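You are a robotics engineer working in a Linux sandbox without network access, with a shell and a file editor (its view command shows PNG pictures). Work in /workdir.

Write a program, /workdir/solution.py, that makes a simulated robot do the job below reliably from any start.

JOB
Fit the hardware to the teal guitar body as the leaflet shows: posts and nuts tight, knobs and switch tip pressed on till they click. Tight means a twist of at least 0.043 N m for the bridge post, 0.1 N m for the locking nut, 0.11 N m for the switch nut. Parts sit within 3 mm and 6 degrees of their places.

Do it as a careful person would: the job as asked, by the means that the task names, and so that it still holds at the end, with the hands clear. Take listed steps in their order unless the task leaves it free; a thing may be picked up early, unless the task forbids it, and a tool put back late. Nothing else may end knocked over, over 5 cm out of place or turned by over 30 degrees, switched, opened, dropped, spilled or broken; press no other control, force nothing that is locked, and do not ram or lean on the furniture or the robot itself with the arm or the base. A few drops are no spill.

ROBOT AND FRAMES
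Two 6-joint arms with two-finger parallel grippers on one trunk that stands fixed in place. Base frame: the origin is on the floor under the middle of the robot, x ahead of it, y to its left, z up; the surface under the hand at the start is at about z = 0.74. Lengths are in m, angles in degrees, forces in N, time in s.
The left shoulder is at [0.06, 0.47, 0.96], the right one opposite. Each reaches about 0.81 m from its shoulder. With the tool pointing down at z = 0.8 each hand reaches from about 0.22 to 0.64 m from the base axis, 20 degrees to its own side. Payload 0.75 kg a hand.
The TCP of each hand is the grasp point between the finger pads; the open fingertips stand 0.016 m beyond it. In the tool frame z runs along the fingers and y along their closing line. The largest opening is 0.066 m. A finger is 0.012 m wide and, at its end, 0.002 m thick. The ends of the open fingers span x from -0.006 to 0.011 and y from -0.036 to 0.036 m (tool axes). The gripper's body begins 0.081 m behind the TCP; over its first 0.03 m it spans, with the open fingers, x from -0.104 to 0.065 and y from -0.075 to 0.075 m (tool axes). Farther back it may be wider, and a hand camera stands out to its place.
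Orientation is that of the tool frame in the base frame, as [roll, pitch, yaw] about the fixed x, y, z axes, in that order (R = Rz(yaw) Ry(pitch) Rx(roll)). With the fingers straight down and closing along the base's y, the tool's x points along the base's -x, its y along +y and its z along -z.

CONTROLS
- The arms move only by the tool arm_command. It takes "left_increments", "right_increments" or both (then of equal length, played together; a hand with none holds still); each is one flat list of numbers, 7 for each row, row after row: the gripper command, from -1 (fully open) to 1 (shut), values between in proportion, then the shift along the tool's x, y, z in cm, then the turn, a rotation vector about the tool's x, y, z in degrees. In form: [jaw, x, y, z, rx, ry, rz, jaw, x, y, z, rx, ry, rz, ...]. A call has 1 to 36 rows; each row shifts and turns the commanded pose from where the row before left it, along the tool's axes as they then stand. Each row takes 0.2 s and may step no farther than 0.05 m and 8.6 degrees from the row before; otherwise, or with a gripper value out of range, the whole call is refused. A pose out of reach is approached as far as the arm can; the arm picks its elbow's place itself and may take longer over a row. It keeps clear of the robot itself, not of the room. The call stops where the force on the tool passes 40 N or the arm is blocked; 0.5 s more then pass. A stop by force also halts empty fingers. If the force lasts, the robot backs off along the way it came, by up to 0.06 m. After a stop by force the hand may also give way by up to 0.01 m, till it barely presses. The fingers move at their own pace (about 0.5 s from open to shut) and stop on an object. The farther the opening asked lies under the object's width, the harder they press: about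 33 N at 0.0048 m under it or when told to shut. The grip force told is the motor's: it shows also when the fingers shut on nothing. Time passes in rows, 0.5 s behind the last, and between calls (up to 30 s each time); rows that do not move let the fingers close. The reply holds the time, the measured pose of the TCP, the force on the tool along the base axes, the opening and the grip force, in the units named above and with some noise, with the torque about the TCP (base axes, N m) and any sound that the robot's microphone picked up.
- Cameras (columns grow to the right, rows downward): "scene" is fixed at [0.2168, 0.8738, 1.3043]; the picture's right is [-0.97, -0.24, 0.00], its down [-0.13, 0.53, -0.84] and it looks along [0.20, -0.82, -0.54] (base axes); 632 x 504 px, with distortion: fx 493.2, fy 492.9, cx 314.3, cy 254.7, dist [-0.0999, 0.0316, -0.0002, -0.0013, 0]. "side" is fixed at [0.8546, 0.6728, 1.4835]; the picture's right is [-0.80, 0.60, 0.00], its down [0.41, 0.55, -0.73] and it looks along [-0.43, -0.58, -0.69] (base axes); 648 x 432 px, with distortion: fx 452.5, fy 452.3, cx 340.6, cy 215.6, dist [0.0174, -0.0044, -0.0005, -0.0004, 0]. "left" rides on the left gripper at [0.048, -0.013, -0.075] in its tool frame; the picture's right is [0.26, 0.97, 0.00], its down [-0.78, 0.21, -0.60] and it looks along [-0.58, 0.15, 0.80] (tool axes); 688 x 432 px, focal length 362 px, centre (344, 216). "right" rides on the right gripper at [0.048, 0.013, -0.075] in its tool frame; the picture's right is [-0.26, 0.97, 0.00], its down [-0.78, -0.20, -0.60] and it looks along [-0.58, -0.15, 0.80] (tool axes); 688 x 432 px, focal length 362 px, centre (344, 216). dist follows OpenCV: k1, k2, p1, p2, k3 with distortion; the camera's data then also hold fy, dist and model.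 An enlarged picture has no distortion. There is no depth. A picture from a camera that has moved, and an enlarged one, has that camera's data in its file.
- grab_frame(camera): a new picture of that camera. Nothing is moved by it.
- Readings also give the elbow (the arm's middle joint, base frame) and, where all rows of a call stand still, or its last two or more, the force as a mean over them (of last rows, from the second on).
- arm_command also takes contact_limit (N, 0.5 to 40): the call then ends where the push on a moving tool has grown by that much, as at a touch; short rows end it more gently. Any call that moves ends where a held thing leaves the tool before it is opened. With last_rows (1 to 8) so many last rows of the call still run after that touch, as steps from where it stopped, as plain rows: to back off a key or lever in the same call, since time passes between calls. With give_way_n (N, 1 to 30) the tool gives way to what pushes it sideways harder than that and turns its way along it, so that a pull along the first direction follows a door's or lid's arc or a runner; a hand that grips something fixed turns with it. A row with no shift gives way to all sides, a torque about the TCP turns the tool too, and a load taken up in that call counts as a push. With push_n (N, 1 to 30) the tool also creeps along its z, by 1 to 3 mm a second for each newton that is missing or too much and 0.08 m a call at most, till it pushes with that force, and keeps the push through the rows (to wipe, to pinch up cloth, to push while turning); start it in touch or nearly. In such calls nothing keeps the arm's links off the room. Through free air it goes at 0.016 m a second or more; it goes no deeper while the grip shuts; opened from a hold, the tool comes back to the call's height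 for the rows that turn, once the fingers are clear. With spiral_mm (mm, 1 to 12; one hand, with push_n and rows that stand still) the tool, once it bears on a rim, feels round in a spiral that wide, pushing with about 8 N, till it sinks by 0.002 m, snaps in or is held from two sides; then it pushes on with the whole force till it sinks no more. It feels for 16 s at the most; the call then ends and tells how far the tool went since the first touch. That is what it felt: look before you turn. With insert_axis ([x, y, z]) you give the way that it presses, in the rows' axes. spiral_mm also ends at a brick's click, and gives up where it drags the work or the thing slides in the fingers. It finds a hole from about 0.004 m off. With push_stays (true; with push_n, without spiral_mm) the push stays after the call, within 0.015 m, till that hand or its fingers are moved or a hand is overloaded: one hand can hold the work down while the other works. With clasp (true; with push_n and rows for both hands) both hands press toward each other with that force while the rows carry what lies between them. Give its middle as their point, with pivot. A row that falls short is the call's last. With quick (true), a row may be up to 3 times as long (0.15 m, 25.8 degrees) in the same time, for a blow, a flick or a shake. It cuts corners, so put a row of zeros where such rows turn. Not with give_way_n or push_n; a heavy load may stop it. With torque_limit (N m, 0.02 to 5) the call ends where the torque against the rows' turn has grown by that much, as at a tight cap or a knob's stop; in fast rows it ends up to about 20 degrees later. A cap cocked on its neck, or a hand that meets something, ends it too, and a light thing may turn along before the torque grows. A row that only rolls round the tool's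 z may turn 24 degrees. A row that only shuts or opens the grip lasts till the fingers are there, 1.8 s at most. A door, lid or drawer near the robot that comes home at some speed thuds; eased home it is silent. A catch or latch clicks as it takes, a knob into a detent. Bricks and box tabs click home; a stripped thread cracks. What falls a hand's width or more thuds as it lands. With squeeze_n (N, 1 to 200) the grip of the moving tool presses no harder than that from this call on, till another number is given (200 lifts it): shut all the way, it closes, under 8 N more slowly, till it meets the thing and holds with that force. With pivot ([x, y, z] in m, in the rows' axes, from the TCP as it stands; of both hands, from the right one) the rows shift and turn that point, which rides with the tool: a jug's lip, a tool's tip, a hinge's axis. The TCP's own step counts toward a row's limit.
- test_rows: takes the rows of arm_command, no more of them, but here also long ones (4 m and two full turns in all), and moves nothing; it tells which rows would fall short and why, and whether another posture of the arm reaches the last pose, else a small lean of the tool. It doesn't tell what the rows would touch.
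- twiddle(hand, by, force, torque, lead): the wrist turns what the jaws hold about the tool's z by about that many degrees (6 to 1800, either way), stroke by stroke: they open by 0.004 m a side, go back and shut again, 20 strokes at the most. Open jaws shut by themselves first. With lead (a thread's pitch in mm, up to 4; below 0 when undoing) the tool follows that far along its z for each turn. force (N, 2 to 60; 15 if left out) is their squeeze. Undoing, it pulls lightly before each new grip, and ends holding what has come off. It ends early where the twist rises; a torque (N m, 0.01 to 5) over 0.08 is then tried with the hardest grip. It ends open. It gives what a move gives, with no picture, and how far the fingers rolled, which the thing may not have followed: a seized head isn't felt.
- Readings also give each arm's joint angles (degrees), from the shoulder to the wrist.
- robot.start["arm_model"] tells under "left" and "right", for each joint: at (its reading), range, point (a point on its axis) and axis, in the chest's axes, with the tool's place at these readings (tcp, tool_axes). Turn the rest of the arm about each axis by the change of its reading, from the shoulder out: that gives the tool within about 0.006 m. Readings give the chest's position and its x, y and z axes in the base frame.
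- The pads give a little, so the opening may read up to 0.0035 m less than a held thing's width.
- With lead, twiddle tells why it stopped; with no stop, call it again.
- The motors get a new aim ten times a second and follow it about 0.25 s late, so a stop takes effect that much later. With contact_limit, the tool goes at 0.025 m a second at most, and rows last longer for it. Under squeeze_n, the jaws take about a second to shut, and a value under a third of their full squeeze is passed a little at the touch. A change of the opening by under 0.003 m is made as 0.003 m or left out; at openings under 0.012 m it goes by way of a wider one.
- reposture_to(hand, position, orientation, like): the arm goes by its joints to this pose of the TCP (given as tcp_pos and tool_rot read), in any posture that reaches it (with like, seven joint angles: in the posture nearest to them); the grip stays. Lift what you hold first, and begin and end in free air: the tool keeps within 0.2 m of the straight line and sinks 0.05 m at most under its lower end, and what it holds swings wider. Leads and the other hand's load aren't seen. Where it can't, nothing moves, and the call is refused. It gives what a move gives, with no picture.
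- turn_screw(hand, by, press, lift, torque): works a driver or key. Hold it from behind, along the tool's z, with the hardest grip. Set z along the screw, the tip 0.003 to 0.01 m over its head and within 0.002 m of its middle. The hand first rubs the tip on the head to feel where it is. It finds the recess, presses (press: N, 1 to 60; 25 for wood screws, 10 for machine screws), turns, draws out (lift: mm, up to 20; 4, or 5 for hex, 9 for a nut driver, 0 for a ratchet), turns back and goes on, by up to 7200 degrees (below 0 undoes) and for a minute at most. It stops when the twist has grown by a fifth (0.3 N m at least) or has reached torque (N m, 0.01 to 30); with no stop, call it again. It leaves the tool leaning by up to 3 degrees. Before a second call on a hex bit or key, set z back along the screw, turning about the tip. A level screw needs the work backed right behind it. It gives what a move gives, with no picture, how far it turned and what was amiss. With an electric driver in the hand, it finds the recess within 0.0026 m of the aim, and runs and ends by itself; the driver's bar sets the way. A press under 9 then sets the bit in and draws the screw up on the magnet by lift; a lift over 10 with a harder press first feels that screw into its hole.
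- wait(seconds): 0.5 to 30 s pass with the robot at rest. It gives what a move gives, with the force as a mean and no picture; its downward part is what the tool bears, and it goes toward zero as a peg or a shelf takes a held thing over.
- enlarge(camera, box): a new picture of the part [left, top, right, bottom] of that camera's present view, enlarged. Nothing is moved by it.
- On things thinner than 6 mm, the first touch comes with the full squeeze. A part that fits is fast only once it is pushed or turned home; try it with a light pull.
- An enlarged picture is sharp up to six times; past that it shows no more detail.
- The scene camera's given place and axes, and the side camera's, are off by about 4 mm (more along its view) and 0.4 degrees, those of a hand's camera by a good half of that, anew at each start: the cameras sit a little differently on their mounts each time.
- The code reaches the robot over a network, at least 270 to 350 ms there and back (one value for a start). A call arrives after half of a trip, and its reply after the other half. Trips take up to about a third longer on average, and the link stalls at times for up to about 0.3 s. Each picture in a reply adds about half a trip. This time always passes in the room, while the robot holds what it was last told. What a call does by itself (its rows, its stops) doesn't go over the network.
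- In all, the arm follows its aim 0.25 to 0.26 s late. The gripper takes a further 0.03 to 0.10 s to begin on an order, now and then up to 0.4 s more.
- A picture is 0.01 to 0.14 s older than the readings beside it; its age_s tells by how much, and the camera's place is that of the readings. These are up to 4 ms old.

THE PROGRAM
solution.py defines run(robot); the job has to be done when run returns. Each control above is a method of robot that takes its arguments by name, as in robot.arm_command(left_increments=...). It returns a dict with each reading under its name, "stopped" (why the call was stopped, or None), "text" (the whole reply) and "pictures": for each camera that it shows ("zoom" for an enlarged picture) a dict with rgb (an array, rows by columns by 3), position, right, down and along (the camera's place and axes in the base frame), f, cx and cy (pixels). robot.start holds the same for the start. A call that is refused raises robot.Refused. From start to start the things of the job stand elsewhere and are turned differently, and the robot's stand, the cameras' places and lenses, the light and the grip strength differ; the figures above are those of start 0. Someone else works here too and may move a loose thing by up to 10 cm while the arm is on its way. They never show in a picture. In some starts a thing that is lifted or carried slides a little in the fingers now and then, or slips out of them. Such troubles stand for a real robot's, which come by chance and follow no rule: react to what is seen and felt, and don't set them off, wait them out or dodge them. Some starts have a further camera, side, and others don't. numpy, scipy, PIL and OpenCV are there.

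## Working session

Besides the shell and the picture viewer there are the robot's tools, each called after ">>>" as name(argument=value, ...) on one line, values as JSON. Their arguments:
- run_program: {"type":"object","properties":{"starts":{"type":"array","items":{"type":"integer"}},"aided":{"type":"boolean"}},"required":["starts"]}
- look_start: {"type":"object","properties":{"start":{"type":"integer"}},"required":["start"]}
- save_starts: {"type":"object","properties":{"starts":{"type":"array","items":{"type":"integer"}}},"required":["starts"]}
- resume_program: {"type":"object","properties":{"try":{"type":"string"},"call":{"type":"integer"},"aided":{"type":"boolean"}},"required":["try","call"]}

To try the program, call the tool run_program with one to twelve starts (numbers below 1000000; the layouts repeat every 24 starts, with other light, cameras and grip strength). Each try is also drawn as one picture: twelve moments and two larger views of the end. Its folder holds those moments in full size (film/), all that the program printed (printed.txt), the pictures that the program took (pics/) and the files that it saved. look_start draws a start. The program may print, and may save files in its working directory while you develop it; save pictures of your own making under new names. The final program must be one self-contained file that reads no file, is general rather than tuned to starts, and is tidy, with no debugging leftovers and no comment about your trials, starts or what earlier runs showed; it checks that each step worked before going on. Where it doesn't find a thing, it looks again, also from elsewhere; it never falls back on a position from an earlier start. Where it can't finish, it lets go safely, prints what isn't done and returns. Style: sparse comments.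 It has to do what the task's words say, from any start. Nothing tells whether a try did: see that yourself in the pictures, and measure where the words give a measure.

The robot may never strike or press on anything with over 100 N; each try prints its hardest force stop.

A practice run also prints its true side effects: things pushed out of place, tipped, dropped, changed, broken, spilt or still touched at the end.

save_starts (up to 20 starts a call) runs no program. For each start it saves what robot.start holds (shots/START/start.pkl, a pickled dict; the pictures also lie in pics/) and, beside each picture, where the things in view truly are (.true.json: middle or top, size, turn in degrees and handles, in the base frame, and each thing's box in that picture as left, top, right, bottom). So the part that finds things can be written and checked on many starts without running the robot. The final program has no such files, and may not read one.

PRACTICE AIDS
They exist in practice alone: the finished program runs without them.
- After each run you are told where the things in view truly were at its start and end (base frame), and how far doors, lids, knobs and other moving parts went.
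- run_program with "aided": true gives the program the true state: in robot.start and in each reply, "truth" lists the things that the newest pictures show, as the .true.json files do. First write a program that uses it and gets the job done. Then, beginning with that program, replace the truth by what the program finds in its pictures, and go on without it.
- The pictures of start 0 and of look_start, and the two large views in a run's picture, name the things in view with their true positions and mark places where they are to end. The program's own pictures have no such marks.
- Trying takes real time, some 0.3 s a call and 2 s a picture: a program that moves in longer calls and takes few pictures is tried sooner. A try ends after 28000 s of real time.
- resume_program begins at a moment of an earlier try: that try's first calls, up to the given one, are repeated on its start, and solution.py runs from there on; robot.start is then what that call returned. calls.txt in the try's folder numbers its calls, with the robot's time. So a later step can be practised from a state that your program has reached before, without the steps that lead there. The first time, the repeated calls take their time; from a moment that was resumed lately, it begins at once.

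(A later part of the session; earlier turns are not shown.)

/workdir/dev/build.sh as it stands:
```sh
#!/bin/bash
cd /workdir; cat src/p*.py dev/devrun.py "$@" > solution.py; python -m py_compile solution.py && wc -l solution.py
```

```bash
cd /workdir && cat src/p9_skills.py
```

```text
# ---------------------------------------------------------------- taking up

def descent(tool):
    """Straight down, but along the fingers' faces."""
    return unit(tool.R[:, 1] * tool.R[2, 1] - UP)


def lowest_fingertip(tool, opening):
    return min((tool @ corners)[:, 2].min() for corners in both_fingers(blade(0), opening))


def clearance(part, tool):
    """How far the hand has to back off to have its fingertips above a part."""
    return max((part.pose @ part.kind.shape.corners)[:, 2].max() - lowest_fingertip(tool, part.width), 0) + 2 * MM


def roomy_opening(obstacles, width, tools):
    """The widest opening that the fingers have room for in all these poses, with a margin."""
    snug = min(finger_gap(obstacles, obstacles.close, tools, width).min() - 0.3 * MM, 0.5 * MM)
    for gap in (7 * MM, 5.5 * MM, 4 * MM):
        if finger_gap(obstacles, obstacles.near, tools, width + 2 * gap).min() > snug:
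            return min(width + 2 * gap, WIDE)
    return width + 5.5 * MM


def home(arm, point, goal, way, gate, tolerance, beyond=1.):
    """Brings a point of the tool along way to goal or so far beyond, having it on line by the time that it is gate short of it."""
    for step in range(16):
        miss = goal - arm.tool() @ point
        left, aside = miss @ way, miss - way * (miss @ way)
        slack = max(1, step / 5)
        lined_up = norm(aside) < tolerance * slack or gate > 0 and left < gate - 2.5 * MM
        if -beyond < left < 0.7 * MM * slack and lined_up:
            return
        ahead = min(left, left / 2 + 2 * MM, 7 * MM) if lined_up else min(left - gate, (left - gate) / 2 + 1.5 * MM, 7 * MM)
        arm.nudge(point, aside + way * ahead, way, give=1.5 * MM / slack ** 2)
        if arm.strain() @ way > 2.5 * MM and -beyond < (goal - arm.tool() @ point) @ way < 2 * MM:
            return
        require(arm.strain() @ way < 6 * MM, 'something is in the way')
    raise Trouble('the hand did not get there')


def set_yaw(arm, pose, tolerance):
    line(arm, pose)
    for _ in range(3):
        if abs(rotvec(pose.R @ arm.tool().R.T)[2]) > rad(tolerance):
            line(arm, pose)


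def spot(arm, part, reach=0.008):
    """Looks for a part where it should lie; gives its pose and the match."""
    shape, found = part.kind.shape, []
    picture = arm.look(part.middle(), shape.radius + 0.012)
    for model in [shape] + ([] if part.kind.round else [Drawn(shape.curves[0])]):
        for pose in (part.pose, slide(picture, model, part.pose, reach, max(0.45 * MM, shape.radius / 70))[1]):
            pose, match, _ = fit([picture], model, pose, level_freedom(4 * MM, 0.3 * MM, 6), (1, 0.7, 0.5, 0.3, 0.2), pivot=part.middle(pose))
            found.append((pose, match - 0.15 * (model is not shape) - 10 * norm(pose.p - part.pose.p)))
    return max(found, key=lambda f: f[1])


def holding(arm, part):
    return min(part.width, part.kind.width) - 5 * MM < arm.opening < part.width + 3 * MM


def centred(part, grip, share=1.):
    """A part's pose in the tool's frame once the fingers have centred it, and by that share squared it up."""
    y, k = np.array([0, 1., 0]), abs(grip.R[1, :2]).argmax()
    if part.kind.round:
        pinch, facing = part.middle(grip), unit(y - grip.axis * grip.axis[1])
    else:
        pinch, facing = grip @ part.pinch, grip.R[:, k] * np.sign(grip.R[1, k])
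    return grip.turned(turn(share * np.cross(facing, y)), pinch) + -y * pinch[1]


def check_load(arm):
    """Measures how the part sits between the fingers."""
    part, shape = arm.held, arm.held.kind.shape
    require(holding(arm, part), 'the %s is not in the hand' % part.kind.name)
    picture = arm.look(part.middle(arm.tool() @ part.grip), shape.radius + 0.008, at_load=True)
    (x, y, z), pivot, loose = picture.tool.R.T, picture.tool @ (PAD - UP * 3 * MM), 5 if part.askew else 1
    ways = freedom(('shift', x, 2 * MM), ('shift', y, 0.3 * MM * loose), ('shift', z, 1.5 * MM),
                   ('turn', x, 0.8 * loose), ('turn', y, 4), ('turn', z, 0.4 * loose))
    slacks = (2, 1.4) * part.askew + (1, 0.7, 0.5, 0.3, 0.2)
    expected = [picture.tool @ centred(part, part.grip, share) for share in ((0, 0.35, 0.7, 1) if part.askew else (1,))]
    found = [fit([picture], shape, pose, ways, slacks, pivot=pivot)[:2] for pose in expected]
    for swing in (0, -12, 12, -25, 25, -45, 45) if max(match for _, match in found) < 0.55 else ():
        pose = expected[0].turned(turn(y * rad(swing)), pivot)
        moved, ray = slide(picture, shape, pose, 0.008)[1].p - pose.p, unit(pose.p - picture.pose.p)
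        pose, match, _ = fit([picture], shape, pose + (moved - y * (moved @ y) - ray * (moved @ ray)), ways, slacks, pivot=pivot)
        found.append((pose, match - abs(swing) / 400 - 0.03))
    pose, match = max(found, key=lambda f: f[1])
    part.grip = picture.tool.inv @ (pose if match > 0.33 else expected[0])
    return match


def pick(world, part, arm, stance, hand, width):
    part.pose, part.width, part.pinch = stance, width, hand @ PAD
    part.askew = bool(part.kind is GUARDS or abs(hand.R[:2, 1]).max() < 0.999)
    goal = stance @ hand
    way, gate, obstacles = descent(goal), clearance(part, goal), world.obstacles(part)
    travel(arm, arm.solve(goal + way * -(gate + 0.02)), world.obstacles(), roomy_opening(obstacles, width, goal[None]))
    pose, match = spot(arm, part)
    if match > 0.33 and norm(part.middle(pose) - part.middle()) < 5 * MM:
        part.pose, goal = pose, pose @ hand
    elif not part.just_seen:
        part.lose()
        raise Trouble('the %s is not where it was' % part.kind.name)
    part.just_seen = False
    try:
        set_yaw(arm, goal + way * -(gate + 6 * MM), 3)
        shallow, flush = gate < 5.5 * MM, finger_gap(obstacles, obstacles.close, goal[None], width)[0] < 1.2 * MM
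        home(arm, PAD, goal @ PAD + way * MM * (shallow and not flush), way, gate, 1.2 * MM, 1.6 * MM)
        if shallow and flush:
            bear(arm, PAD, goal.R, 2)
        arm.grip(0., squeeze_n=part.kind.squeeze)
        require(holding(arm, part), 'the fingers missed the %s' % part.kind.name)
        arm.held, part.grip = part, centred(part, arm.tool().inv @ part.pose, not part.askew)
    finally:
        part.lose()
    line(arm, arm.tool() + UP * 0.03, 0)
    check_load(arm)


# ---------------------------------------------------------------- setting down

def let_go(arm, obstacles):
    if norm(arm.strain()) > 2 * MM:
        arm.relax()
    part, tool = arm.held, arm.tool()
    arm.grip(roomy_opening(obstacles, part.width, tool[None]))
    arm.held, part.pose = None, tool @ part.grip


def back_off(arm, part):
    tool = arm.tool()
    line(arm, tool + descent(tool) * -(clearance(part, tool) + 0.018), 0, 4 * MM)


def aim_by(world, arm, place, goal):
    """Goes to where the place's marks show past the load; gives by how much they stand off where they were thought to be."""
    obstacles = world.obstacles()
    X = np.vstack([(pose @ shape.edges(UP, 2 * MM)[0])[::2] for shape, pose in place.marks] or [place.pose.p])
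    steps = np.arange(-60, 61, 10) * MM
    shifts = np.array(list(itertools.product(steps, steps, place.clear + np.array([12, 22, 35, 55]) * MM)))
    shifts = shifts[arm.room(arm.solve(goal + shifts)) > 2]
    require(len(shifts), 'the place is out of reach')
    poses = Pose(goal.p + shifts, np.tile(goal.R, (len(shifts), 1, 1)))
    shown = in_view(arm, poses, X, 2 * MM).mean(1) * bool(place.marks)
    cramped = np.clip(0.008 - obstacles.hand_gap(poses, arm.opening, arm.load()), 0, 1)
    travel(arm, arm.solve(poses[(norm(shifts, axis=1) + 20 * cramped - 0.15 * np.minimum(shown, 0.9)).argmin()]), obstacles)
    offsets = []
    for shape, pose in place.marks:
        points = pose @ shape.edges(UP, MM)[0]
        picture = arm.look(points.mean(0), norm(points - points.mean(0), axis=1).max() + 0.008)
        fits = [fit([picture], shape, start, level_freedom(3 * MM, 0.2 * MM)) for start in (pose, slide(picture, shape, pose, 3 * MM)[1])]
        found, match, shown = max(fits, key=lambda f: f[1] - 30 * norm(f[0].p - pose.p))
        if match > 0.45 and shown > 0.4 and norm(found.p - pose.p) < 3.5 * MM:
            offsets.append((found.p - pose.p) * (1, 1, 0))
    if place.marks and not world.body_checked and (not offsets or norm(np.mean(offsets, 0)) > 2.3 * MM):
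        follow_body(world, arm)
        raise Trouble('the place was not where it should be')
    return np.mean(offsets, 0) if offsets else np.zeros(3)


def sink(arm, point, goal, guided=0.):
    """Lowers a point of the tool toward goal till it meets something; from the height guided above goal on it follows its guide."""
    for step in range(20):
        miss, load = goal - arm.tool() @ point, -arm.strain()[2]
        if miss[2] > -0.4 * MM or load > MM * (1 if arm.force[2] > 5 else 2):
            break
        down = min(-miss[2] + 0.3 * MM, 2.5 * MM if step < 2 or load > MM else 5 * MM)
        arm.nudge(point, miss * (1, 1, 0) * (load < MM and -miss[2] > guided) - UP * down, -UP, 0)


def bear(arm, point, R, force):
    """Pushes straight down with a point of the tool, giving way to the sides and keeping the tool's axes at R."""
    pose = Pose(arm.tool() @ point - R @ point - UP * MM * np.sign(force), R)
    require(not arm.move([arm.reach(pose)], push=force)['stopped'], 'the hand was stopped')


def settle(arm, point, goal, R):
    """Lets the load find its way down a guide under a light push; returns how far above goal it stays."""
    miss, idle = arm.tool() @ point - goal, 0
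    while miss[2] > 0.8 * MM and norm(miss[:2]) < 4 * MM and idle < 2:
        bear(arm, point, R, 2 + 2.5 * idle)
        before, miss = miss, arm.tool() @ point - goal
        idle = idle + 1 if before[2] - miss[2] < 0.6 * MM else 0
    return miss[2]


def stir(arm, point, goal):
    """Circles the hand about the wrist while its load bears on a rim; returns whether the load then dropped."""
    rest, start, wrist = arm.aim, arm.tool() @ point, arm.skeleton(arm.aim)[1]
    aim, centre, here = arm.forward(rest), np.zeros(3), start
    lever = aim @ point - wrist
    for half in range(8):
        angles = 180 * half + np.arange(30, 181, 30.)
        shifts = centre + heading(angles) * (2 + angles[:, None] / 200) * MM
        poses = aim.turned(turn(np.cross(lever, shifts) / (lever @ lever) + np.outer(np.sin(rad(0.7 * angles)), UP * rad(1))), wrist)
        require(not arm.play(arm.inverse(poses + (aim @ point + shifts - poses @ point)))['stopped'], 'the hand was stopped')
        before, here = here, arm.tool() @ point
        centre += (goal - (before + here) / 2) * (0.7, 0.7, 0)
        if here[2] < start[2] - 1.3 * MM or norm((here - goal)[:2]) > 3 * MM:
            break
    arm.play([arm.inverse(aim + (here - start) * (1, 1, 0))] * 2)
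    return (arm.tool() @ point)[2] < start[2] - MM


def put(world, arm, place, rng):
    """Sets the held part on its place, or on its guide as far as it slides; the fingers stay shut."""
    part, kind, obstacles = arm.held, arm.held.kind, world.obstacles()
    cost = rate_place(arm, obstacles, kind, place, Holds(part.hold()))[:, 0]
    require(np.isfinite(cost.min()), 'the %s cannot be set down as it is held' % kind.name)
    stance, grip = stances(kind, place.pose)[cost.argmin()], part.grip
    for attempt in range(4):
        offset = aim_by(world, arm, place, stance @ part.grip.inv)
        check_load(arm)
        require(norm(part.middle(part.grip) - part.middle(grip)) < 3 * MM and angle_between(part.grip.axis, grip.axis) < 7,
                'the %s has shifted in the fingers' % kind.name)
        goal = (stance + offset + heading(rng.uniform(0, 360)) * attempt * 0.3 * MM) @ part.grip.inv
        point = goal.inv @ (place.pose.p + (goal @ part.grip).p - stance.p)
        bottom = goal @ point
        set_yaw(arm, goal + UP * (place.clear + 9 * MM), 3 if kind.round or not place.entry else 0.6)
        if place.clear > place.entry:
            home(arm, point, bottom + UP * (place.clear + 2 * MM), -UP, 0, 1.5 * MM)
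        home(arm, point, bottom + UP * (place.entry + 1.5 * MM), -UP, 0, 0.55 * MM if place.entry else 2 * MM)
        if not place.entry:
            sink(arm, point, bottom - UP * MM)
            return offset
        fingers = -finger_gap(obstacles, obstacles.close, goal[None], part.width)[0]
        low = place.start - 1.5 * MM if place.finish else max(fingers, 0)
        sink(arm, point, bottom + UP * low, place.entry - low - 2 * MM)
        left = settle(arm, point, bottom + UP * low, goal.R)
        for _ in range(2):
            if left > 2.5 * MM and place.finish != 'screw' and stir(arm, point, bottom):
                left = settle(arm, point, bottom + UP * low, goal.R)
            else:
                break
        if left < (3.7 if place.finish == 'screw' else 2.5) * MM and norm((arm.tool() @ point - bottom)[:2]) < 3.5 * MM:
            return offset
        lift_off(arm, place)
    raise Trouble('the %s does not go onto its place' % kind.name)


def lift_off(arm, place):
    """Draws the held part straight up off its guide."""
    arm.relax()
    lowest = (arm.tool() @ arm.load()[0])[:, 2].min()
    line(arm, arm.tool() + UP * max(place.pose.p[2] + place.clear + 0.012 - lowest, 5 * MM), 0, 4 * MM)


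def lay_down(world, arm):
    """Lays the held part down just as it is held, on the nearest free spot."""
    part, obstacles, tool = arm.held, world.obstacles(), arm.tool()
    pose = tool @ part.grip
    lowest = min((tool @ arm.load()[0])[:, 2].min(), lowest_fingertip(tool, part.width + 8 * MM))
    shifts = free_spots(world, obstacles, part.kind.shape, Pose(R=pose.R), 0.016) - (*pose.p[:2], lowest - MM)
    tools = Pose(tool.p + shifts, np.tile(tool.R, (len(shifts), 1, 1)))
    badness = norm(shifts, axis=1) + (arm.room(arm.solve(tools)) < 8) + (obstacles.gap(obstacles.wide, tools, HAND) < 5 * MM)
    goal = tools[badness.argmin()]
    travel(arm, arm.solve(goal + UP * 0.02), obstacles)
    sink(arm, PAD, goal @ PAD)
    let_go(arm, obstacles)
    back_off(arm, part)
    part.lose()


# ---------------------------------------------------------------- pressing and screwing

def press(arm, seat, clicks):
    """Pushes the held part down till more than so many clicks have been heard; returns whether they have."""
    point, R = arm.held.grip.p, arm.tool().R
    for force in np.arange(6, 27, 2.5):
        if arm.bot.clicks == clicks and (arm.tool() @ point)[2] > seat.pose.p[2] - 3 * MM:
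            bear(arm, point, R, force)
    arm.relax()
    return arm.bot.clicks > clicks


def revolve(arm, tool, axis, angles, rise=0., push=0.):
    """Swings the hand through the pose tool turned clockwise by each angle round the upright through the point axis."""
    poses = tool.turned(about(2, -rad(angles)), axis) + np.outer(rise - PITCH * angles / 360, UP)
    require(not arm.move(arm.solve(poses), push=push)['stopped'], 'the hand was stopped')


def start_thread(world, arm, axis):
    """Turns the held part under a push; if the thread then holds it against a pull, returns the angle."""
    obstacles, qs = world.obstacles(), arm.solve(arm.tool().turned(about(2, -rad(np.arange(5, 300, 5))), axis))
    gaps = finger_gap(obstacles, obstacles.close, arm.tool(qs), arm.held.width)
    arc = 5 * np.cumprod((arm.room(qs) > 1) & (gaps > -MM)).sum()
    revolve(arm, arm.tool(), axis, np.arange(0, arc + 1, 7.5), -0.5 * MM, 3)
    before = arm.tool()
    bear(arm, PAD, before.R, -3)
    caught = arm.tool().p[2] - before.p[2] < 2.2 * MM
    arm.relax()
    return arc if caught else None


def best_stroke(world, part, pose):
    """The arm, the hand's pose relative to the part's place and the angle for the longest sound stroke."""
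    obstacles, kind, holds, found = world.obstacles(part), part.kind, part.kind.holds, []
    for arm in world.bot.arms:
        cost, q = rate(arm, obstacles, kind, pose, holds)
        cost, arc = cost[:360 // SPIN], arcs(cost, q)[:360 // SPIN]
        lean = angle_between(holds.hands.axis, -UP)
        badness = np.where(arc > 0, 250 / np.maximum(arc, 1) + holds.costs + 0.3 * cost + (lean / 40) ** 2, np.inf)
        spin, g = np.unravel_index(badness.argmin(), badness.shape)
        found.append((badness[spin, g], arm, (squared(kind, pose) @ kind.spins[spin] @ holds.hands[g]) + -pose.p, arc[spin, g]))
    badness, *stroke = min(found, key=lambda f: f[0])
    require(np.isfinite(badness), 'the %s cannot be turned' % kind.name)
    return stroke


def screw(world, part, seat):
    """Turns a part down its thread, stroke by stroke, till the twist has again and again stood well over what is asked."""
    axis, due = np.r_[part.pose.p[:2], seat.pose.p[2]], 360 * seat.start / PITCH
    arm, hand, arc = best_stroke(world, part, Pose(axis))
    opening = roomy_opening(world.obstacles(part), part.width, (hand + axis).turned(about(2, -rad(np.arange(0, arc, 7.5))), axis) + UP * 4 * MM)
    way, gate = descent(hand), clearance(part, hand + part.pose.p)
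    travel(arm, arm.solve(hand + (part.pose.p - way * (gate + 0.015))), world.obstacles(), opening)
    idle, peaks, misses = [0.06], 0, 0
    while True:
        part.pose = Pose(axis + UP * max(seat.start - PITCH * part.turned / 360, 0))
        home(arm, PAD, hand @ PAD + part.pose.p, way, gate, 1.3 * MM, 1.3 * MM)
        arm.grip(0., squeeze_n=part.kind.squeeze)
        tool, done, gate = arm.tool(), 0, 0
        core = tool.inv @ part.middle()
        while done < arc and peaks < 3 and holding(arm, part) and norm((arm.tool() @ core - axis)[:2]) < 4.5 * MM:
            piece = min(arc - done, 100, max(20, due - 220 - part.turned))
            revolve(arm, tool, axis, done + np.linspace(0, piece, 2 + int(piece / 8))[1:])
            done, part.turned = done + piece, part.turned + piece
            if part.turned < due - 200:
                idle.append(arm.torque[2])
            else:
                peaks += holding(arm, part) and arm.torque[2] > max(np.median(idle), 0.05) + max(0.8 * seat.twist, 0.07)
        arm.grip(opening)
        misses = 0 if done else misses + 1
        if peaks >= 3 or misses > 2 or part.turned > due + 3 * 360:
            break
        revolve(arm, hand + part.pose.p, axis, np.r_[done, np.arange(done, 0, -7.5), 0], 4 * MM)
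    back_off(arm, part)
    part.pose = Pose(axis)
    if misses > 2 or not shows_at(arm, part):
        part.lose()
    require(peaks >= 3, 'the %s does not get tight' % part.kind.name)
    part.fitted = True


def shows_at(arm, part):
    """Whether a part shows in the pose that it should have; takes the pose that it shows in."""
    pose, match = spot(arm, part, 0.005)
    if match > 0.36:
        part.pose = pose
    return match > 0.36
```

```bash
cd /workdir && cat src/pA_job.py; cat dev/x3.py; cat dev/mk.py
```

```text
# ---------------------------------------------------------------- the job

def seats(world):
    """Each kind with its place on the body, in the order of the leaflet."""
    def at(place, z=0., yaw=0.):
        return world.body @ Pose((np.array(place) + (0, 0, z)) * MM, about(2, rad(yaw)))

    for place in BUSHINGS:
        yield POSTS, Place(at(place, -5), 8, [(BUSHING, at(place))], 'screw', 4.5, 0.043)
    for place in STUDS:
        yield SPACERS, Place(at(place), 25, [(STUD, at(place))])
    yield TAILPIECES, Place(at(np.mean(STUDS, 0), 8), 17, [(Above(STUD, 9), at(place)) for place in STUDS])
    for place in STUDS:
        yield NUTS, Place(at(place, 19), 6, [(Above(STUD, 20), at(place))], 'screw', 5, 0.1)
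    yield BRIDGES, Place(at(np.mean(BUSHINGS, 0), 7), 10, [(Above(POST, 10), at(place, -5)) for place in BUSHINGS])
    for place in CAVITIES:
        yield PICKUPS, Place(at(place, -11), 11, [(CAVITY, at(place))])
    for pose in [part.pose for part in world.parts if part.kind is PICKUPS]:
        yield RINGS, Place(pose + UP * 11 * MM, 15, [(PICKUP, pose)])
    yield GUARDS, Place(at(np.mean(GUARD_PINS, 0), 8, -90), 7.2, [(GUARD_PIN, at(place)) for place in GUARD_PINS])
    for place in SWITCHES:
        yield WASHERS, Place(at(place), 7, [(SWITCH, at(place))], clear=21)
        yield SWITCH_NUTS, Place(at(place, 1.8), 6, [(Above(SWITCH, 3), at(place))], 'screw', 5.6, 0.11, clear=19.2)
    for place in POTS:
        yield KNOBS, Place(at(place, 3), 10, [(POT, at(place))], 'press', 3)
    for place in SWITCHES:
        yield TIPS, Place(at(place, 13), 8, [(Group((SWITCH, (0, 0, 0)), (SWITCH_NUT, (0, 0, 1.8))), at(place))], 'press', 5.8)


def sits(part, pose):
    """Whether a part lies in this pose."""
    poses = stances(part.kind, pose)
    turns = deg(norm(rotvec(poses.R @ part.pose.R.T), axis=1))
    tilts = angle_between(poses.axis, part.pose.axis) if part.kind.round else turns
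    return ((tilts < 4) & (norm(poses.p - part.pose.p, axis=1) < 2 * MM)).any()


def set_down(world, arm, place, is_seat, rng):
    """Puts the held part on a place, presses it home or starts it on its thread, lets go and looks at it."""
    part, clicks = arm.held, world.bot.clicks
    pose, world.body_checked = place.pose + put(world, arm, place, rng), False
    if place.finish == 'screw':
        part.turned = start_thread(world, arm, pose.p)
    if place.finish == 'press':
        part.fitted = press(arm, place, clicks)
    if place.finish and not part.fitted and part.turned is None:
        lift_off(arm, place)
        raise Trouble('the %s did not catch' % part.kind.name)
    let_go(arm, world.obstacles())
    poses = stances(part.kind, pose + UP * place.start * (place.finish == 'screw'))
    part.pose = poses[norm(rotvec(poses.R @ part.pose.R.T), axis=1).argmin()]
    back_off(arm, part)
    if place.finish == 'screw':
        part.pose = pose + UP * place.start
    elif shows_at(arm, part):
        part.fitted |= is_seat and sits(part, pose)
    elif not part.fitted:
        part.lose()


def advance(world, kind, seat, rng, daring):
    """Takes one step toward having a part of this kind on its seat; returns whether one is there."""
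    parts = [part for part in world.parts if part.kind is kind and not part.fitted]
    for arm in world.bot.arms:
        if arm.held:
            part, place = arm.held, plan_place(world, arm, seat, rng)
            if place is None:
                lay_down(world, arm)
            else:
                set_down(world, arm, place, place is seat, rng)
            return part.fitted
    for part in sorted(parts, key=lambda part: (part.turned is None, part.moved == 0, part.pose is None)):
        if part.pose is None:
            search(world, part)
        if part.turned is not None:
            screw(world, part, seat)
        elif not seat.finish and sits(part, seat.pose):
            part.fitted = True
        else:
            take = plan_take(world, part, seat, rng, daring)
            if take is None:
                continue
            part.moved += 1
            pick(world, part, *take)
        return part.fitted
    for part in parts:
        part.lose()
    raise Trouble('there is no way to take the %s' % kind.name)


def fit_part(world, step, rng):
    """Does a step of the leaflet, by as many moves as it takes."""
    failures = 0
    for _ in range(45):
        kind, seat = next(itertools.islice(seats(world), step, None))
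        try:
            if advance(world, kind, seat, rng, 0.1 * failures):
                return
        except Trouble as trouble:
            failures += 1
            print('%s; trying again' % trouble)
            recover(world)
            if failures > 11:
                break
    raise Trouble('the %s is not fitted' % kind.name)


def recover(world):
    """Takes stock of the hands and lifts them clear."""
    for arm in world.bot.arms:
        if abs(arm.q - PARK).max() > 0.1:
            arm.reset()
            if arm.held and not holding(arm, arm.held):
                arm.held.last, arm.held = arm.tool() @ arm.held.grip, None
            if not arm.held and arm.jaw == 1:
                arm.grip(min(arm.opening + 8 * MM, WIDE))
            arm.move(arm.reach(arm.tool() + np.outer(np.arange(1, 9), UP * 4 * MM)))


def withdraw(world):
    """Lays down what is still held and takes both hands clear."""
    for arm in world.bot.arms * 2:
        try:
            if arm.held:
                lay_down(world, arm)
            if abs(arm.q - PARK).max() > 0.1:
                travel(arm, PARK, world.obstacles())
        except Trouble:
            recover(world)


def run(robot):
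    bot, rng, world = Bot(robot), np.random.default_rng(0), None
    for _ in range(2):
        try:
            world = world or survey(bot)
        except Trouble as trouble:
            print(trouble)
    if world is None:
        print('Not done: nothing is fitted.')
        return
    try:
        for step in range(len(world.parts)):
            fit_part(world, step, rng)
        print('All parts are fitted.')
    except Trouble as trouble:
        print('Not done: %s. Left over: %s.' % (trouble, ', '.join(part.kind.name for part in world.parts if not part.fitted)))
    withdraw(world)

def fingerprint(start):
    return tuple(np.round(start['pictures']['scene']['position'], 3).tolist())
def shape_name(s):
    if isinstance(s, Above): return (shape_name(s.shape), s.z / MM)
    return next((k for k, v in globals().items() if v is s), None)
TAG = ['']
def brief(r):
    if isinstance(r, Pose): return 'P%s tilt %.1f yaw %.1f' % (np.round(r.p / MM, 1), angle_between(r.axis, UP), bearing(r.R[:, 0]))
    if isinstance(r, Place): return 'Place(%s)' % brief(r.pose)
    if isinstance(r, Arm): return r.side
    if isinstance(r, (tuple, list)): return '(' + ', '.join(brief(x) for x in r) + ')'
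    if isinstance(r, np.ndarray) and r.ndim: return str(np.round(r / MM, 2))
    if isinstance(r, (float, np.floating)): return '%.4g' % r
    return str(r)
def trace(name, extra=None):
    f = globals()[name]
    def g(*a, **k):
        TAG.append(name); t = NOW[0]
        try:
            r = f(*a, **k)
            say('  ' * (len(TAG) - 2) + name, '%.0fs' % (NOW[0] - t), '' if r is None else brief(r), extra(*a) if extra else '')
            return r
        except Trouble as e:
            say('  ' * (len(TAG) - 2) + name, 'TROUBLE', e); raise
        finally: TAG.pop()
    globals()[name] = g
def instrument():
    look, fit0, nudge = Arm.look, fit, Arm.nudge
    def look2(self, *a, **k):
        p = look(self, *a, **k); p.idx = len(SHOTS); keep(TAG[-1], p, fits=[]); return p
    Arm.look = look2
    def fit2(pictures, shape, *a, **k):
        r = fit0(pictures, shape, *a, **k)
        if len(pictures) == 1 and hasattr(pictures[0], 'idx'):
            SHOTS[pictures[0].idx]['fits'].append((shape_name(shape), r[0].p, r[0].R, r[1], r[2], a[0].p, a[0].R))
        return r
    globals()['fit'] = fit2
    def nudge2(self, point, shift, *a, **k):
        p = self.tool() @ point; r = nudge(self, point, shift, *a, **k)
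        say('          nudge', shift / MM, 'got', (self.tool() @ point - p) / MM, 'strain', self.strain() / MM, 'F', self.force); return r
    Arm.nudge = nudge2
    rev = revolve
    def revolve2(arm, tool, axis, angles, rise=0., push=0.):
        rev(arm, tool, axis, angles, rise, push)
        if rise <= 0: say('          revolve %.0f..%.0f' % (angles[0], angles[-1]), 'lag', deg(arm.aim - arm.q), 'tq %.3f' % arm.torque[2], arm.force, 'open %.1f sq %.0f' % (arm.opening / MM, arm.squeeze), 'at', (arm.tool() @ PAD - axis) / MM)
    globals()['revolve'] = revolve2
    bear0 = bear
    def bear2(arm, point, R, force):
        p = arm.tool() @ point; bear0(arm, point, R, force)
        say('          bear %.1f' % force, 'got', (arm.tool() @ point - p) / MM, 'z %.1f' % ((arm.tool() @ point)[2] / MM), 'turn', deg(rotvec(arm.tool().R @ R.T)), 'F', arm.force, 'lead', deg(arm.aim - arm.q))
    globals()['bear'] = bear2
    hand = lambda arm: 'q%s open %.1f sq %.0f' % (np.round(deg(arm.q)), arm.opening / MM, arm.squeeze)
    trace('spot', lambda arm, part, *a: 's%d was %s' % (len(SHOTS) - 1, brief(part.pose)))
    trace('check_load', lambda arm: 's%d grip %s axis %s %s' % (len(SHOTS) - 1, (arm.held.grip.p - PAD) / MM, arm.held.grip.axis, hand(arm)))
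    trace('aim_by', lambda *a: 's%d' % (len(SHOTS) - 1))
    trace('home', lambda arm, point, goal, *a: 'miss %s' % ((goal - arm.tool() @ point) / MM))
    trace('set_yaw', lambda arm, pose, *a: 'miss %s turn %s' % ((pose.p - arm.tool().p) / MM, deg(rotvec(pose.R @ arm.tool().R.T))))
    trace('travel', lambda arm, *a: arm.side + ' ' + hand(arm))
    trace('plan_take', lambda w, part, *a: part.kind.name)
    trace('follow_body', lambda w, arm: brief(w.body))
    for n in 'settle plan_place stir lift_off lay_down confirm hunt sink put press start_thread pick set_down fit_part recover search examine best_stroke screw let_go'.split(): trace(n)
def park(world):
    for arm in world.bot.arms: travel(arm, PARK, world.obstacles())
def main(robot):
    bot = Bot(robot); key = fingerprint(robot.start); n, tasks = TASKS[key]
    if n in STATES:
        world = load_state(bot, base64.b64decode(STATES[n]))
        if 'resume' in tasks:
            for arm, jaw, aim, bias in zip(bot.arms, *[world.saved[k] for k in ('jaw', 'aim', 'bias')]): arm.jaw, arm.aim, arm.bias = jaw, aim, bias
        else:
            for arm in bot.arms: arm.reset(); arm.move([PARK])
    else:
        world = survey(bot); open('state.bin', 'wb').write(save_state(world))
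        for p in world.parts: say(p.kind.name, None if p.pose is None else (p.middle() / MM, round(angle_between(p.pose.axis, UP))))
    instrument(); rng = np.random.default_rng(0); t0 = NOW[0]
    call0 = Bot.call
    def limited(self, name, **kw):
        if NOW[0] > LIMIT: raise TimeoutError
        return call0(self, name, **kw)
    Bot.call = limited
    if 'SHIFT' in tasks:
        true = world.body; say('body', brief(true))
        for arm, d, a in ((bot.left, (0.012, -0.008, 0), 2), (bot.right, (-0.015, 0.005, 0), -4)):
            world.build(true.turned(about(2, rad(a)), true.p) + d, world.mat); follow_body(world, arm)
        world.build(true, world.mat); world.body_checked = False
    for step, (kind, seat) in enumerate(seats(world)):
        name = [k for k, v in globals().items() if v is kind][0]
        if tasks.count(name) or 'ALL' in tasks:
            if name in tasks: tasks.remove(name)
            say('=====', name)
            try: fit_part(world, step, rng)
            except Trouble as e: say('GAVE UP', e); break
            open('state_%d.bin' % NOW[1], 'wb').write(save_state(world)); dump()
    withdraw(world)
# usage: mk.py LIMIT driver.py 7:POSTS,POSTS 16:KNOBS ...
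import sys,pickle,base64,os,subprocess,numpy as np
T={};S={}
for a in sys.argv[3:]:
    n,t=a.split(':')[:2]; n=int(n); st=pickle.load(open('/workdir/shots/%d/start.pkl'%n,'rb'))
    T[tuple(np.round(st['pictures']['scene']['position'],3).tolist())]=(n,t.split(','))
    f=a.split(':')[2] if a.count(':')>1 else '/workdir/states/%d.bin'%n
    if os.path.exists(f): S[n]=base64.b64encode(open(f,'rb').read()).decode()
open('/tmp/tasks.py','w').write('\nLIMIT=%s\nTASKS=%r\nSTATES=%r\n'%(sys.argv[1],T,S))
subprocess.run(['/workdir/dev/build.sh','dev/state.py',*sys.argv[2].split(','),'/tmp/tasks.py'])
```

```bash
cd /workdir && cat src/p7_find.py; sed -n 360,370p src/p1_core.py
```

```text
# ---------------------------------------------------------------- finding the parts

def unexplained(world, chart, on_body):
    """Cells of the bench, or of the body, where nothing is known to lie."""
    outline = world.body @ (BODY_OUTLINE * MM)
    free = chart.inside(outline, -4 * MM) if on_body else ~chart.inside(outline, 0.004)
    for part in world.parts:
        if part.pose is not None:
            free &= ~chart.inside(footprint(part.kind.shape, part.pose), 4 * MM)
    free[:chart.index((world.front - 0.015, 0))[0]] = False
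    return free


def find_flat(world, kind, pictures, z):
    """The best match for a flat part that lies at height z."""
    shape = kind.shape
    chart = Chart(z + shape.curves[0][0][2] * MM, 2 * MM, (0.2, -0.8), (0.88, 0.6)).gather(pictures)
    chart.tensor *= unexplained(world, chart, z > world.table + 0.03)[..., None]
    found = [(None, 0.)]
    for pose in chart.seek(Drawn(shape.curves[0]), z, 8, kind.turns):
        views = best_views(pictures, pose.p, 5)
        for shift in (0, -4 * MM, 4 * MM):
            ways = level_freedom(0.004, 0.0004, 3)
            found.append(fit(views, shape, pose + pose.R[:, 0] * shift, ways, (2, 1.4, 1, 0.7, 0.5), 1.5 * MM)[:2])
        if max(match for _, match in found) > 0.5:
            break
    return max(found, key=lambda f: f[1])


def specks(world, pictures, on_body):
    """Places where something small may lie, the clearest first."""
    chart = Chart(world.body.p[2] + 6 * MM if on_body else world.mat.p[2] + 2 * MM, 1.5 * MM).gather(pictures)
    a, b, c = cv2.split(cv2.GaussianBlur(chart.tensor, (0, 0), 3.3))
    tall = cv2.dilate(cv2.morphologyEx(np.uint8(world.hull > world.table + 0.03), cv2.MORPH_OPEN, disc(5)), disc(3))
    free = unexplained(world, chart, on_body)
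    if not on_body:
        free &= (cv2.resize(tall, chart.shape[::-1]) == 0) & ~chart.inside(world.body @ (BODY_OUTLINE * MM), 0.018)
    known = [pose @ (np.array(at) * MM) for pose, things in ((world.mat, MAT_SOLIDS), (world.body, FIXTURES)) for _, at in things]
    found = [chart.point(at) for at in peaks((a + c) / 2 - np.hypot((a - c) / 2, b), 6, 0.1) if free[at]]
    found = [X for X in found if min(norm((X - there)[:2]) for there in known) > 5 * MM]
    return [np.r_[X[:2], world.support(X) + 6 * MM] for X in found]


def lying(shape, tilt, yaw):
    """The pose of a turned shape with its middle over the origin and its lowest point on the origin's level."""
    R = about(2, rad(yaw)) @ about(1, rad(tilt))
    middle = R @ UP * shape.height / 2
    return Pose((-middle[0], -middle[1], -(shape.corners @ R[2]).min()), R)


def any_way(shift, angle):
    return freedom(*[('shift', way, shift) for way in np.eye(3)], *[('turn', way, angle) for way in np.eye(3)])


def guesses(world, kind, pictures, X, reach):
    """The best poses near X for a small part, by the edges that it would explain, the best first."""
    shape, low = kind.shape, min(world.support(X + 0.022 * heading(a)) for a in range(0, 360, 30))
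    high = max(world.support(X + 0.012 * heading(a)) for a in range(0, 360, 30))
    uneven = 0 < high - low < 0.015
    levels = np.linspace(low, high, 6) if uneven else np.unique([low, world.support(X), high])
    steps = np.arange(-reach, reach, 0.6 * MM)
    grid = np.stack(np.meshgrid(X[0] + steps, X[1] + steps, levels), -1).reshape(-1, 3)
    views = []
    for picture in pictures:
        small = picture.shrunk(0.6 * MM / picture.grain(X))
        shifts = np.round(small.project(grid) - small.project(X)).astype(int)
        r = min(abs(shifts).max(), 48)
        views.append((small, r, tuple(np.clip(shifts + r, 0, 2 * r).T[::-1])))
    found = []
    for tilt in sorted({*kind.rests, *(range(0, 181, 15) if uneven else ())}):
        for yaw in np.linspace(0, 360, 1 + int(22 * np.sin(rad(tilt))), endpoint=False):
            pose, total = lying(shape, tilt, yaw), 0
            for small, r, cells in views:
                _, uv, n = outline_in(small, shape, pose + X, 1.5 * MM)
                total = total + scores(small, uv, n, r)[cells] - 0.25 * len(uv)
            found.append((total.max(), pose + grid[total.argmax()]))
    return sorted(found, key=lambda f: -f[0])


def identify(world, kinds, pictures, X, reach=0.015):
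    """For each kind its best pose near X, with the length of the edges that this explains and their match."""
    found = []
    for kind in kinds:
        for _, pose in guesses(world, kind, pictures, X, reach)[:3]:
            middle = pose @ (UP * kind.shape.height / 2)
            pose, match, _ = fit(pictures, kind.shape, pose, any_way(2 * MM, 10), (0.9, 0.6, 0.4, 0.3), MM, middle)
            length = np.mean([p.sees(outline_in(p, kind.shape, pose, MM)[0]).sum() for p in pictures])
            found.append(((match - 0.4) * length, match, kind, pose))
    return sorted(found, key=lambda f: -f[0])


def missing(world, kind=None):
    held = [arm.held for arm in world.bot.arms]
    return [p for p in world.parts if p.pose is None and p not in held and kind in (None, p.kind)]


def examine(world, spots):
    """Takes a close look at these places and assigns the small parts that show there."""
    kinds = list(dict.fromkeys(part.kind for part in missing(world) if part.kind.round))
    found = [f for X, pictures in zip(spots, close_ups(world, spots, 0.027)) if pictures for f in identify(world, kinds, pictures, X)]
    for length, _, kind, pose in sorted(found, key=lambda f: -f[0]):
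        middle = pose @ (UP * kind.shape.height / 2)
        if length > 4 and missing(world, kind) and not taken(world, middle, 0.):
            part = min(missing(world, kind), key=lambda part: 1 if part.last is None else norm(part.middle(part.last) - middle))
            part.pose = pose + UP * max(world.table - (pose @ kind.shape.corners)[:, 2].min(), 0)
            world.clear_away(kind.shape, pose)
    world.build(world.body, world.mat)


def taken(world, X, margin):
    return any(norm(part.middle() - X) < part.kind.shape.radius + margin for part in world.parts if part.pose is not None and part.kind.round)


def hunt(world, pictures, near=None):
    """Seeks all missing parts in wide pictures."""
    for part in missing(world):
        for z in () if part.kind.round else np.array([14 * MM] * (part.kind is GUARDS) + [0, BODY_DEPTH]) + world.table:
            pose, match = find_flat(world, part.kind, pictures, z)
            if match > 0.4:
                part.pose = pose
                world.clear_away(part.kind.shape, pose)
                if abs(z - world.table - 14 * MM) < MM:
                    world.stand = pose
                break
    world.build(world.body, world.mat)
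    small = lambda: sum(part.kind.round for part in missing(world))
    spots = specks(world, pictures, False) + specks(world, pictures, True) if small() else []
    if near is None:
        spots.sort(key=lambda X: not -0.13 < (world.mat.inv @ X)[1] < 0.2 or X[2] > world.table + 0.03)
    else:
        spots = [X for X in spots if norm(X - near) < 0.2]
        spots.sort(key=lambda X: norm(X - near) > 0.12)
    for _ in range(5):
        spots, batch = [X for X in spots if not taken(world, X, 8 * MM)], []
        for X in spots:
            if len(batch) < small() + 2 and all(norm(X - other) > 0.02 for other in batch):
                batch.append(X)
        if not batch or not small():
            break
        examine(world, batch)
        spots = [X for X in spots if min(norm(X - other) for other in batch) > 0.008]


def confirm(world, part):
    """Looks from three sides whether a part still lies about as it last did."""
    shape, middle = part.kind.shape, part.middle(part.last)
    pictures = close_ups(world, [middle], shape.radius + 0.014)[0]
    pose, match, _ = fit(pictures, shape, part.last, any_way(2 * MM, 4), (2, 1.4, 1, 0.7, 0.5, 0.3), MM, middle)
    if max(match, outline_match(pictures, part.kind, pose)) > 0.45:
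        part.pose = pose


def outline_match(pictures, kind, pose):
    return 0. if kind.round else fit(pictures, Drawn(kind.shape.curves[0]), pose, level_freedom(0.2 * MM), (0.3,))[1] - 0.05


def search(world, part):
    """Finds a lost part: where it was last seen, round there, then all over the bench."""
    bot, part.just_seen = world.bot, True
    if part.last is not None:
        X = part.middle(part.last)
        if X[2] < world.support(X) + 0.035:
            confirm(world, part)
        X[2] = world.support(X) + 6 * MM
        if part.pose is None and part.kind.round:
            examine(world, [X])
        if part.pose is None:
            arm, around = bot.nearer(X), [X + 0.08 * heading(a) for a in range(0, 360, 60)] + [X]
            hunt(world, [arm.look() for _ in visit(arm, around, 0.02, 4, (0.22, 0.3), world.obstacles(), stops=8)], X)
    if part.pose is None:
        for arm in bot.arms:
            travel(arm, PARK, world.obstacles())
        hunt(world, sweep(bot.left) + sweep(bot.right))
    require(part.pose is not None, 'the %s is nowhere to be seen' % part.kind.name)


def follow_body(world, arm):
    """Finds the body anew, as it may have been pushed; what lies on it goes along."""
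    old = world.body
    targets = old @ (np.array(STUDS + POTS[::3] + GUARD_PINS + SWITCHES) * MM)
    pictures = [arm.look() for _ in visit(arm, targets, 0.04, 2, (0.22, 0.3), world.obstacles(), stops=4)]
    new = fit(pictures, Drawn(BODY_OUTLINE), old, level_freedom(0.02, 0, 4), (12, 8, 5, 3, 2, 1.4), 2 * MM)[0]
    new, match, _ = fit(pictures, BODY, new, level_freedom(0.002, 0, 0.5), (1, 0.7, 0.5), 1.5 * MM)
    world.body_checked = True
    if match > 0.25:
        for part in world.parts:
            if part.pose is not None and world.support(part.middle()) > world.table + 0.03:
                part.pose = new @ old.inv @ part.pose
        world.build(new, world.mat)


def take_bearings(world, prior):
    """Calibrates both arms finely on close-ups of the fixtures."""
    marks = [(0, shape, at) for shape, at in FIXTURES] + [(1, shape, at) for shape, at in MAT_MARKS]
    poses, pictures, sightings = (world.body, world.mat), [], []
    targets = [poses[thing] @ (np.array(at) * MM + UP * 5 * MM) for thing, _, at in marks]
    halves = [0.045 if shape is CAVITY else 0.024 for _, shape, _ in marks]
    for arm in world.bot.arms:
        for chosen in visit(arm, targets, halves, 3, (0.12, 0.19), world.obstacles(), 3, 10):
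            for k in chosen:
                (thing, shape, at), picture = marks[k], arm.look(targets[k], halves[k])
                seen = sighting(picture, shape, at, poses[thing])
                if seen:
                    picture.rgb, picture.levels = None, {}
                    pictures.append(picture)
                    sightings.append((thing, *seen))
    require(len(sightings) > 20, 'the fixtures of the body do not show')
    poses, miss = calibrate_finely(world.bot.arms, pictures, sightings, poses, prior)
    require(miss < MM, 'the cameras do not agree')
    world.build(*poses)


def survey(bot):
    for arm in bot.arms:
        arm.reset()
        arm.move([PARK])
    pictures = sweep(bot.left) + sweep(bot.right)
    prior, top = calibrate_roughly(bot.arms, pictures), BENCH + BODY_DEPTH
    things = [(shape, Chart(z, cell).gather(pictures).seek(shape, z, 1)[0]) for shape, z, cell in ((BODY, top, 4 * MM), (MAT, BENCH + MAT_DEPTH, 3 * MM))]
    world = World(bot, *calibrate_on(bot.arms, pictures, things, top, prior, (5, 4, 3, 2, 1.5, 1, 0.7, 0.5)), pictures)
    take_bearings(world, prior)
    counts = {GUARDS: 1, RINGS: 2, PICKUPS: 2, TAILPIECES: 1, BRIDGES: 1, POSTS: 2, SPACERS: 2, NUTS: 2, KNOBS: 4, TIPS: 1}
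    world.parts = [Part(kind) for kind, count in counts.items() for _ in range(count)]
    world.parts += [Part(kind, world.mat @ Pose(np.array(at) * MM)) for kind, (_, at) in zip((WASHERS, SWITCH_NUTS), MAT_MARKS[2:])]
    hunt(world, [picture.arm.place_picture(picture) for picture in pictures])
    return world
            doubt = (aims - dq[:, :3]) / (up - down) * (0.3 + 1.2 * (dq[:, :3] != 0))
            best = aims[(np.sum(((dq @ J.T - shift) @ weight) ** 2, 1) + np.sum(doubt ** 2 * (0.5, 4, 1.5), 1)).argmin()]
        if best.any():
            before, aim = self.q, self.inverse(Pose(self.forward(self.aim + follow @ best).p, self.forward(self.aim).R))
            require(not self.play(np.linspace(self.aim, aim, 3 + int(norm(shift) / (3 * MM)))[1:])['stopped'], 'the hand was stopped')
            self.learn(before, gain)

    def grip(self, opening, **options):
        return self.play([opening, self.aim], **options)

    def look(self, at=None, half=0., at_load=False):
```

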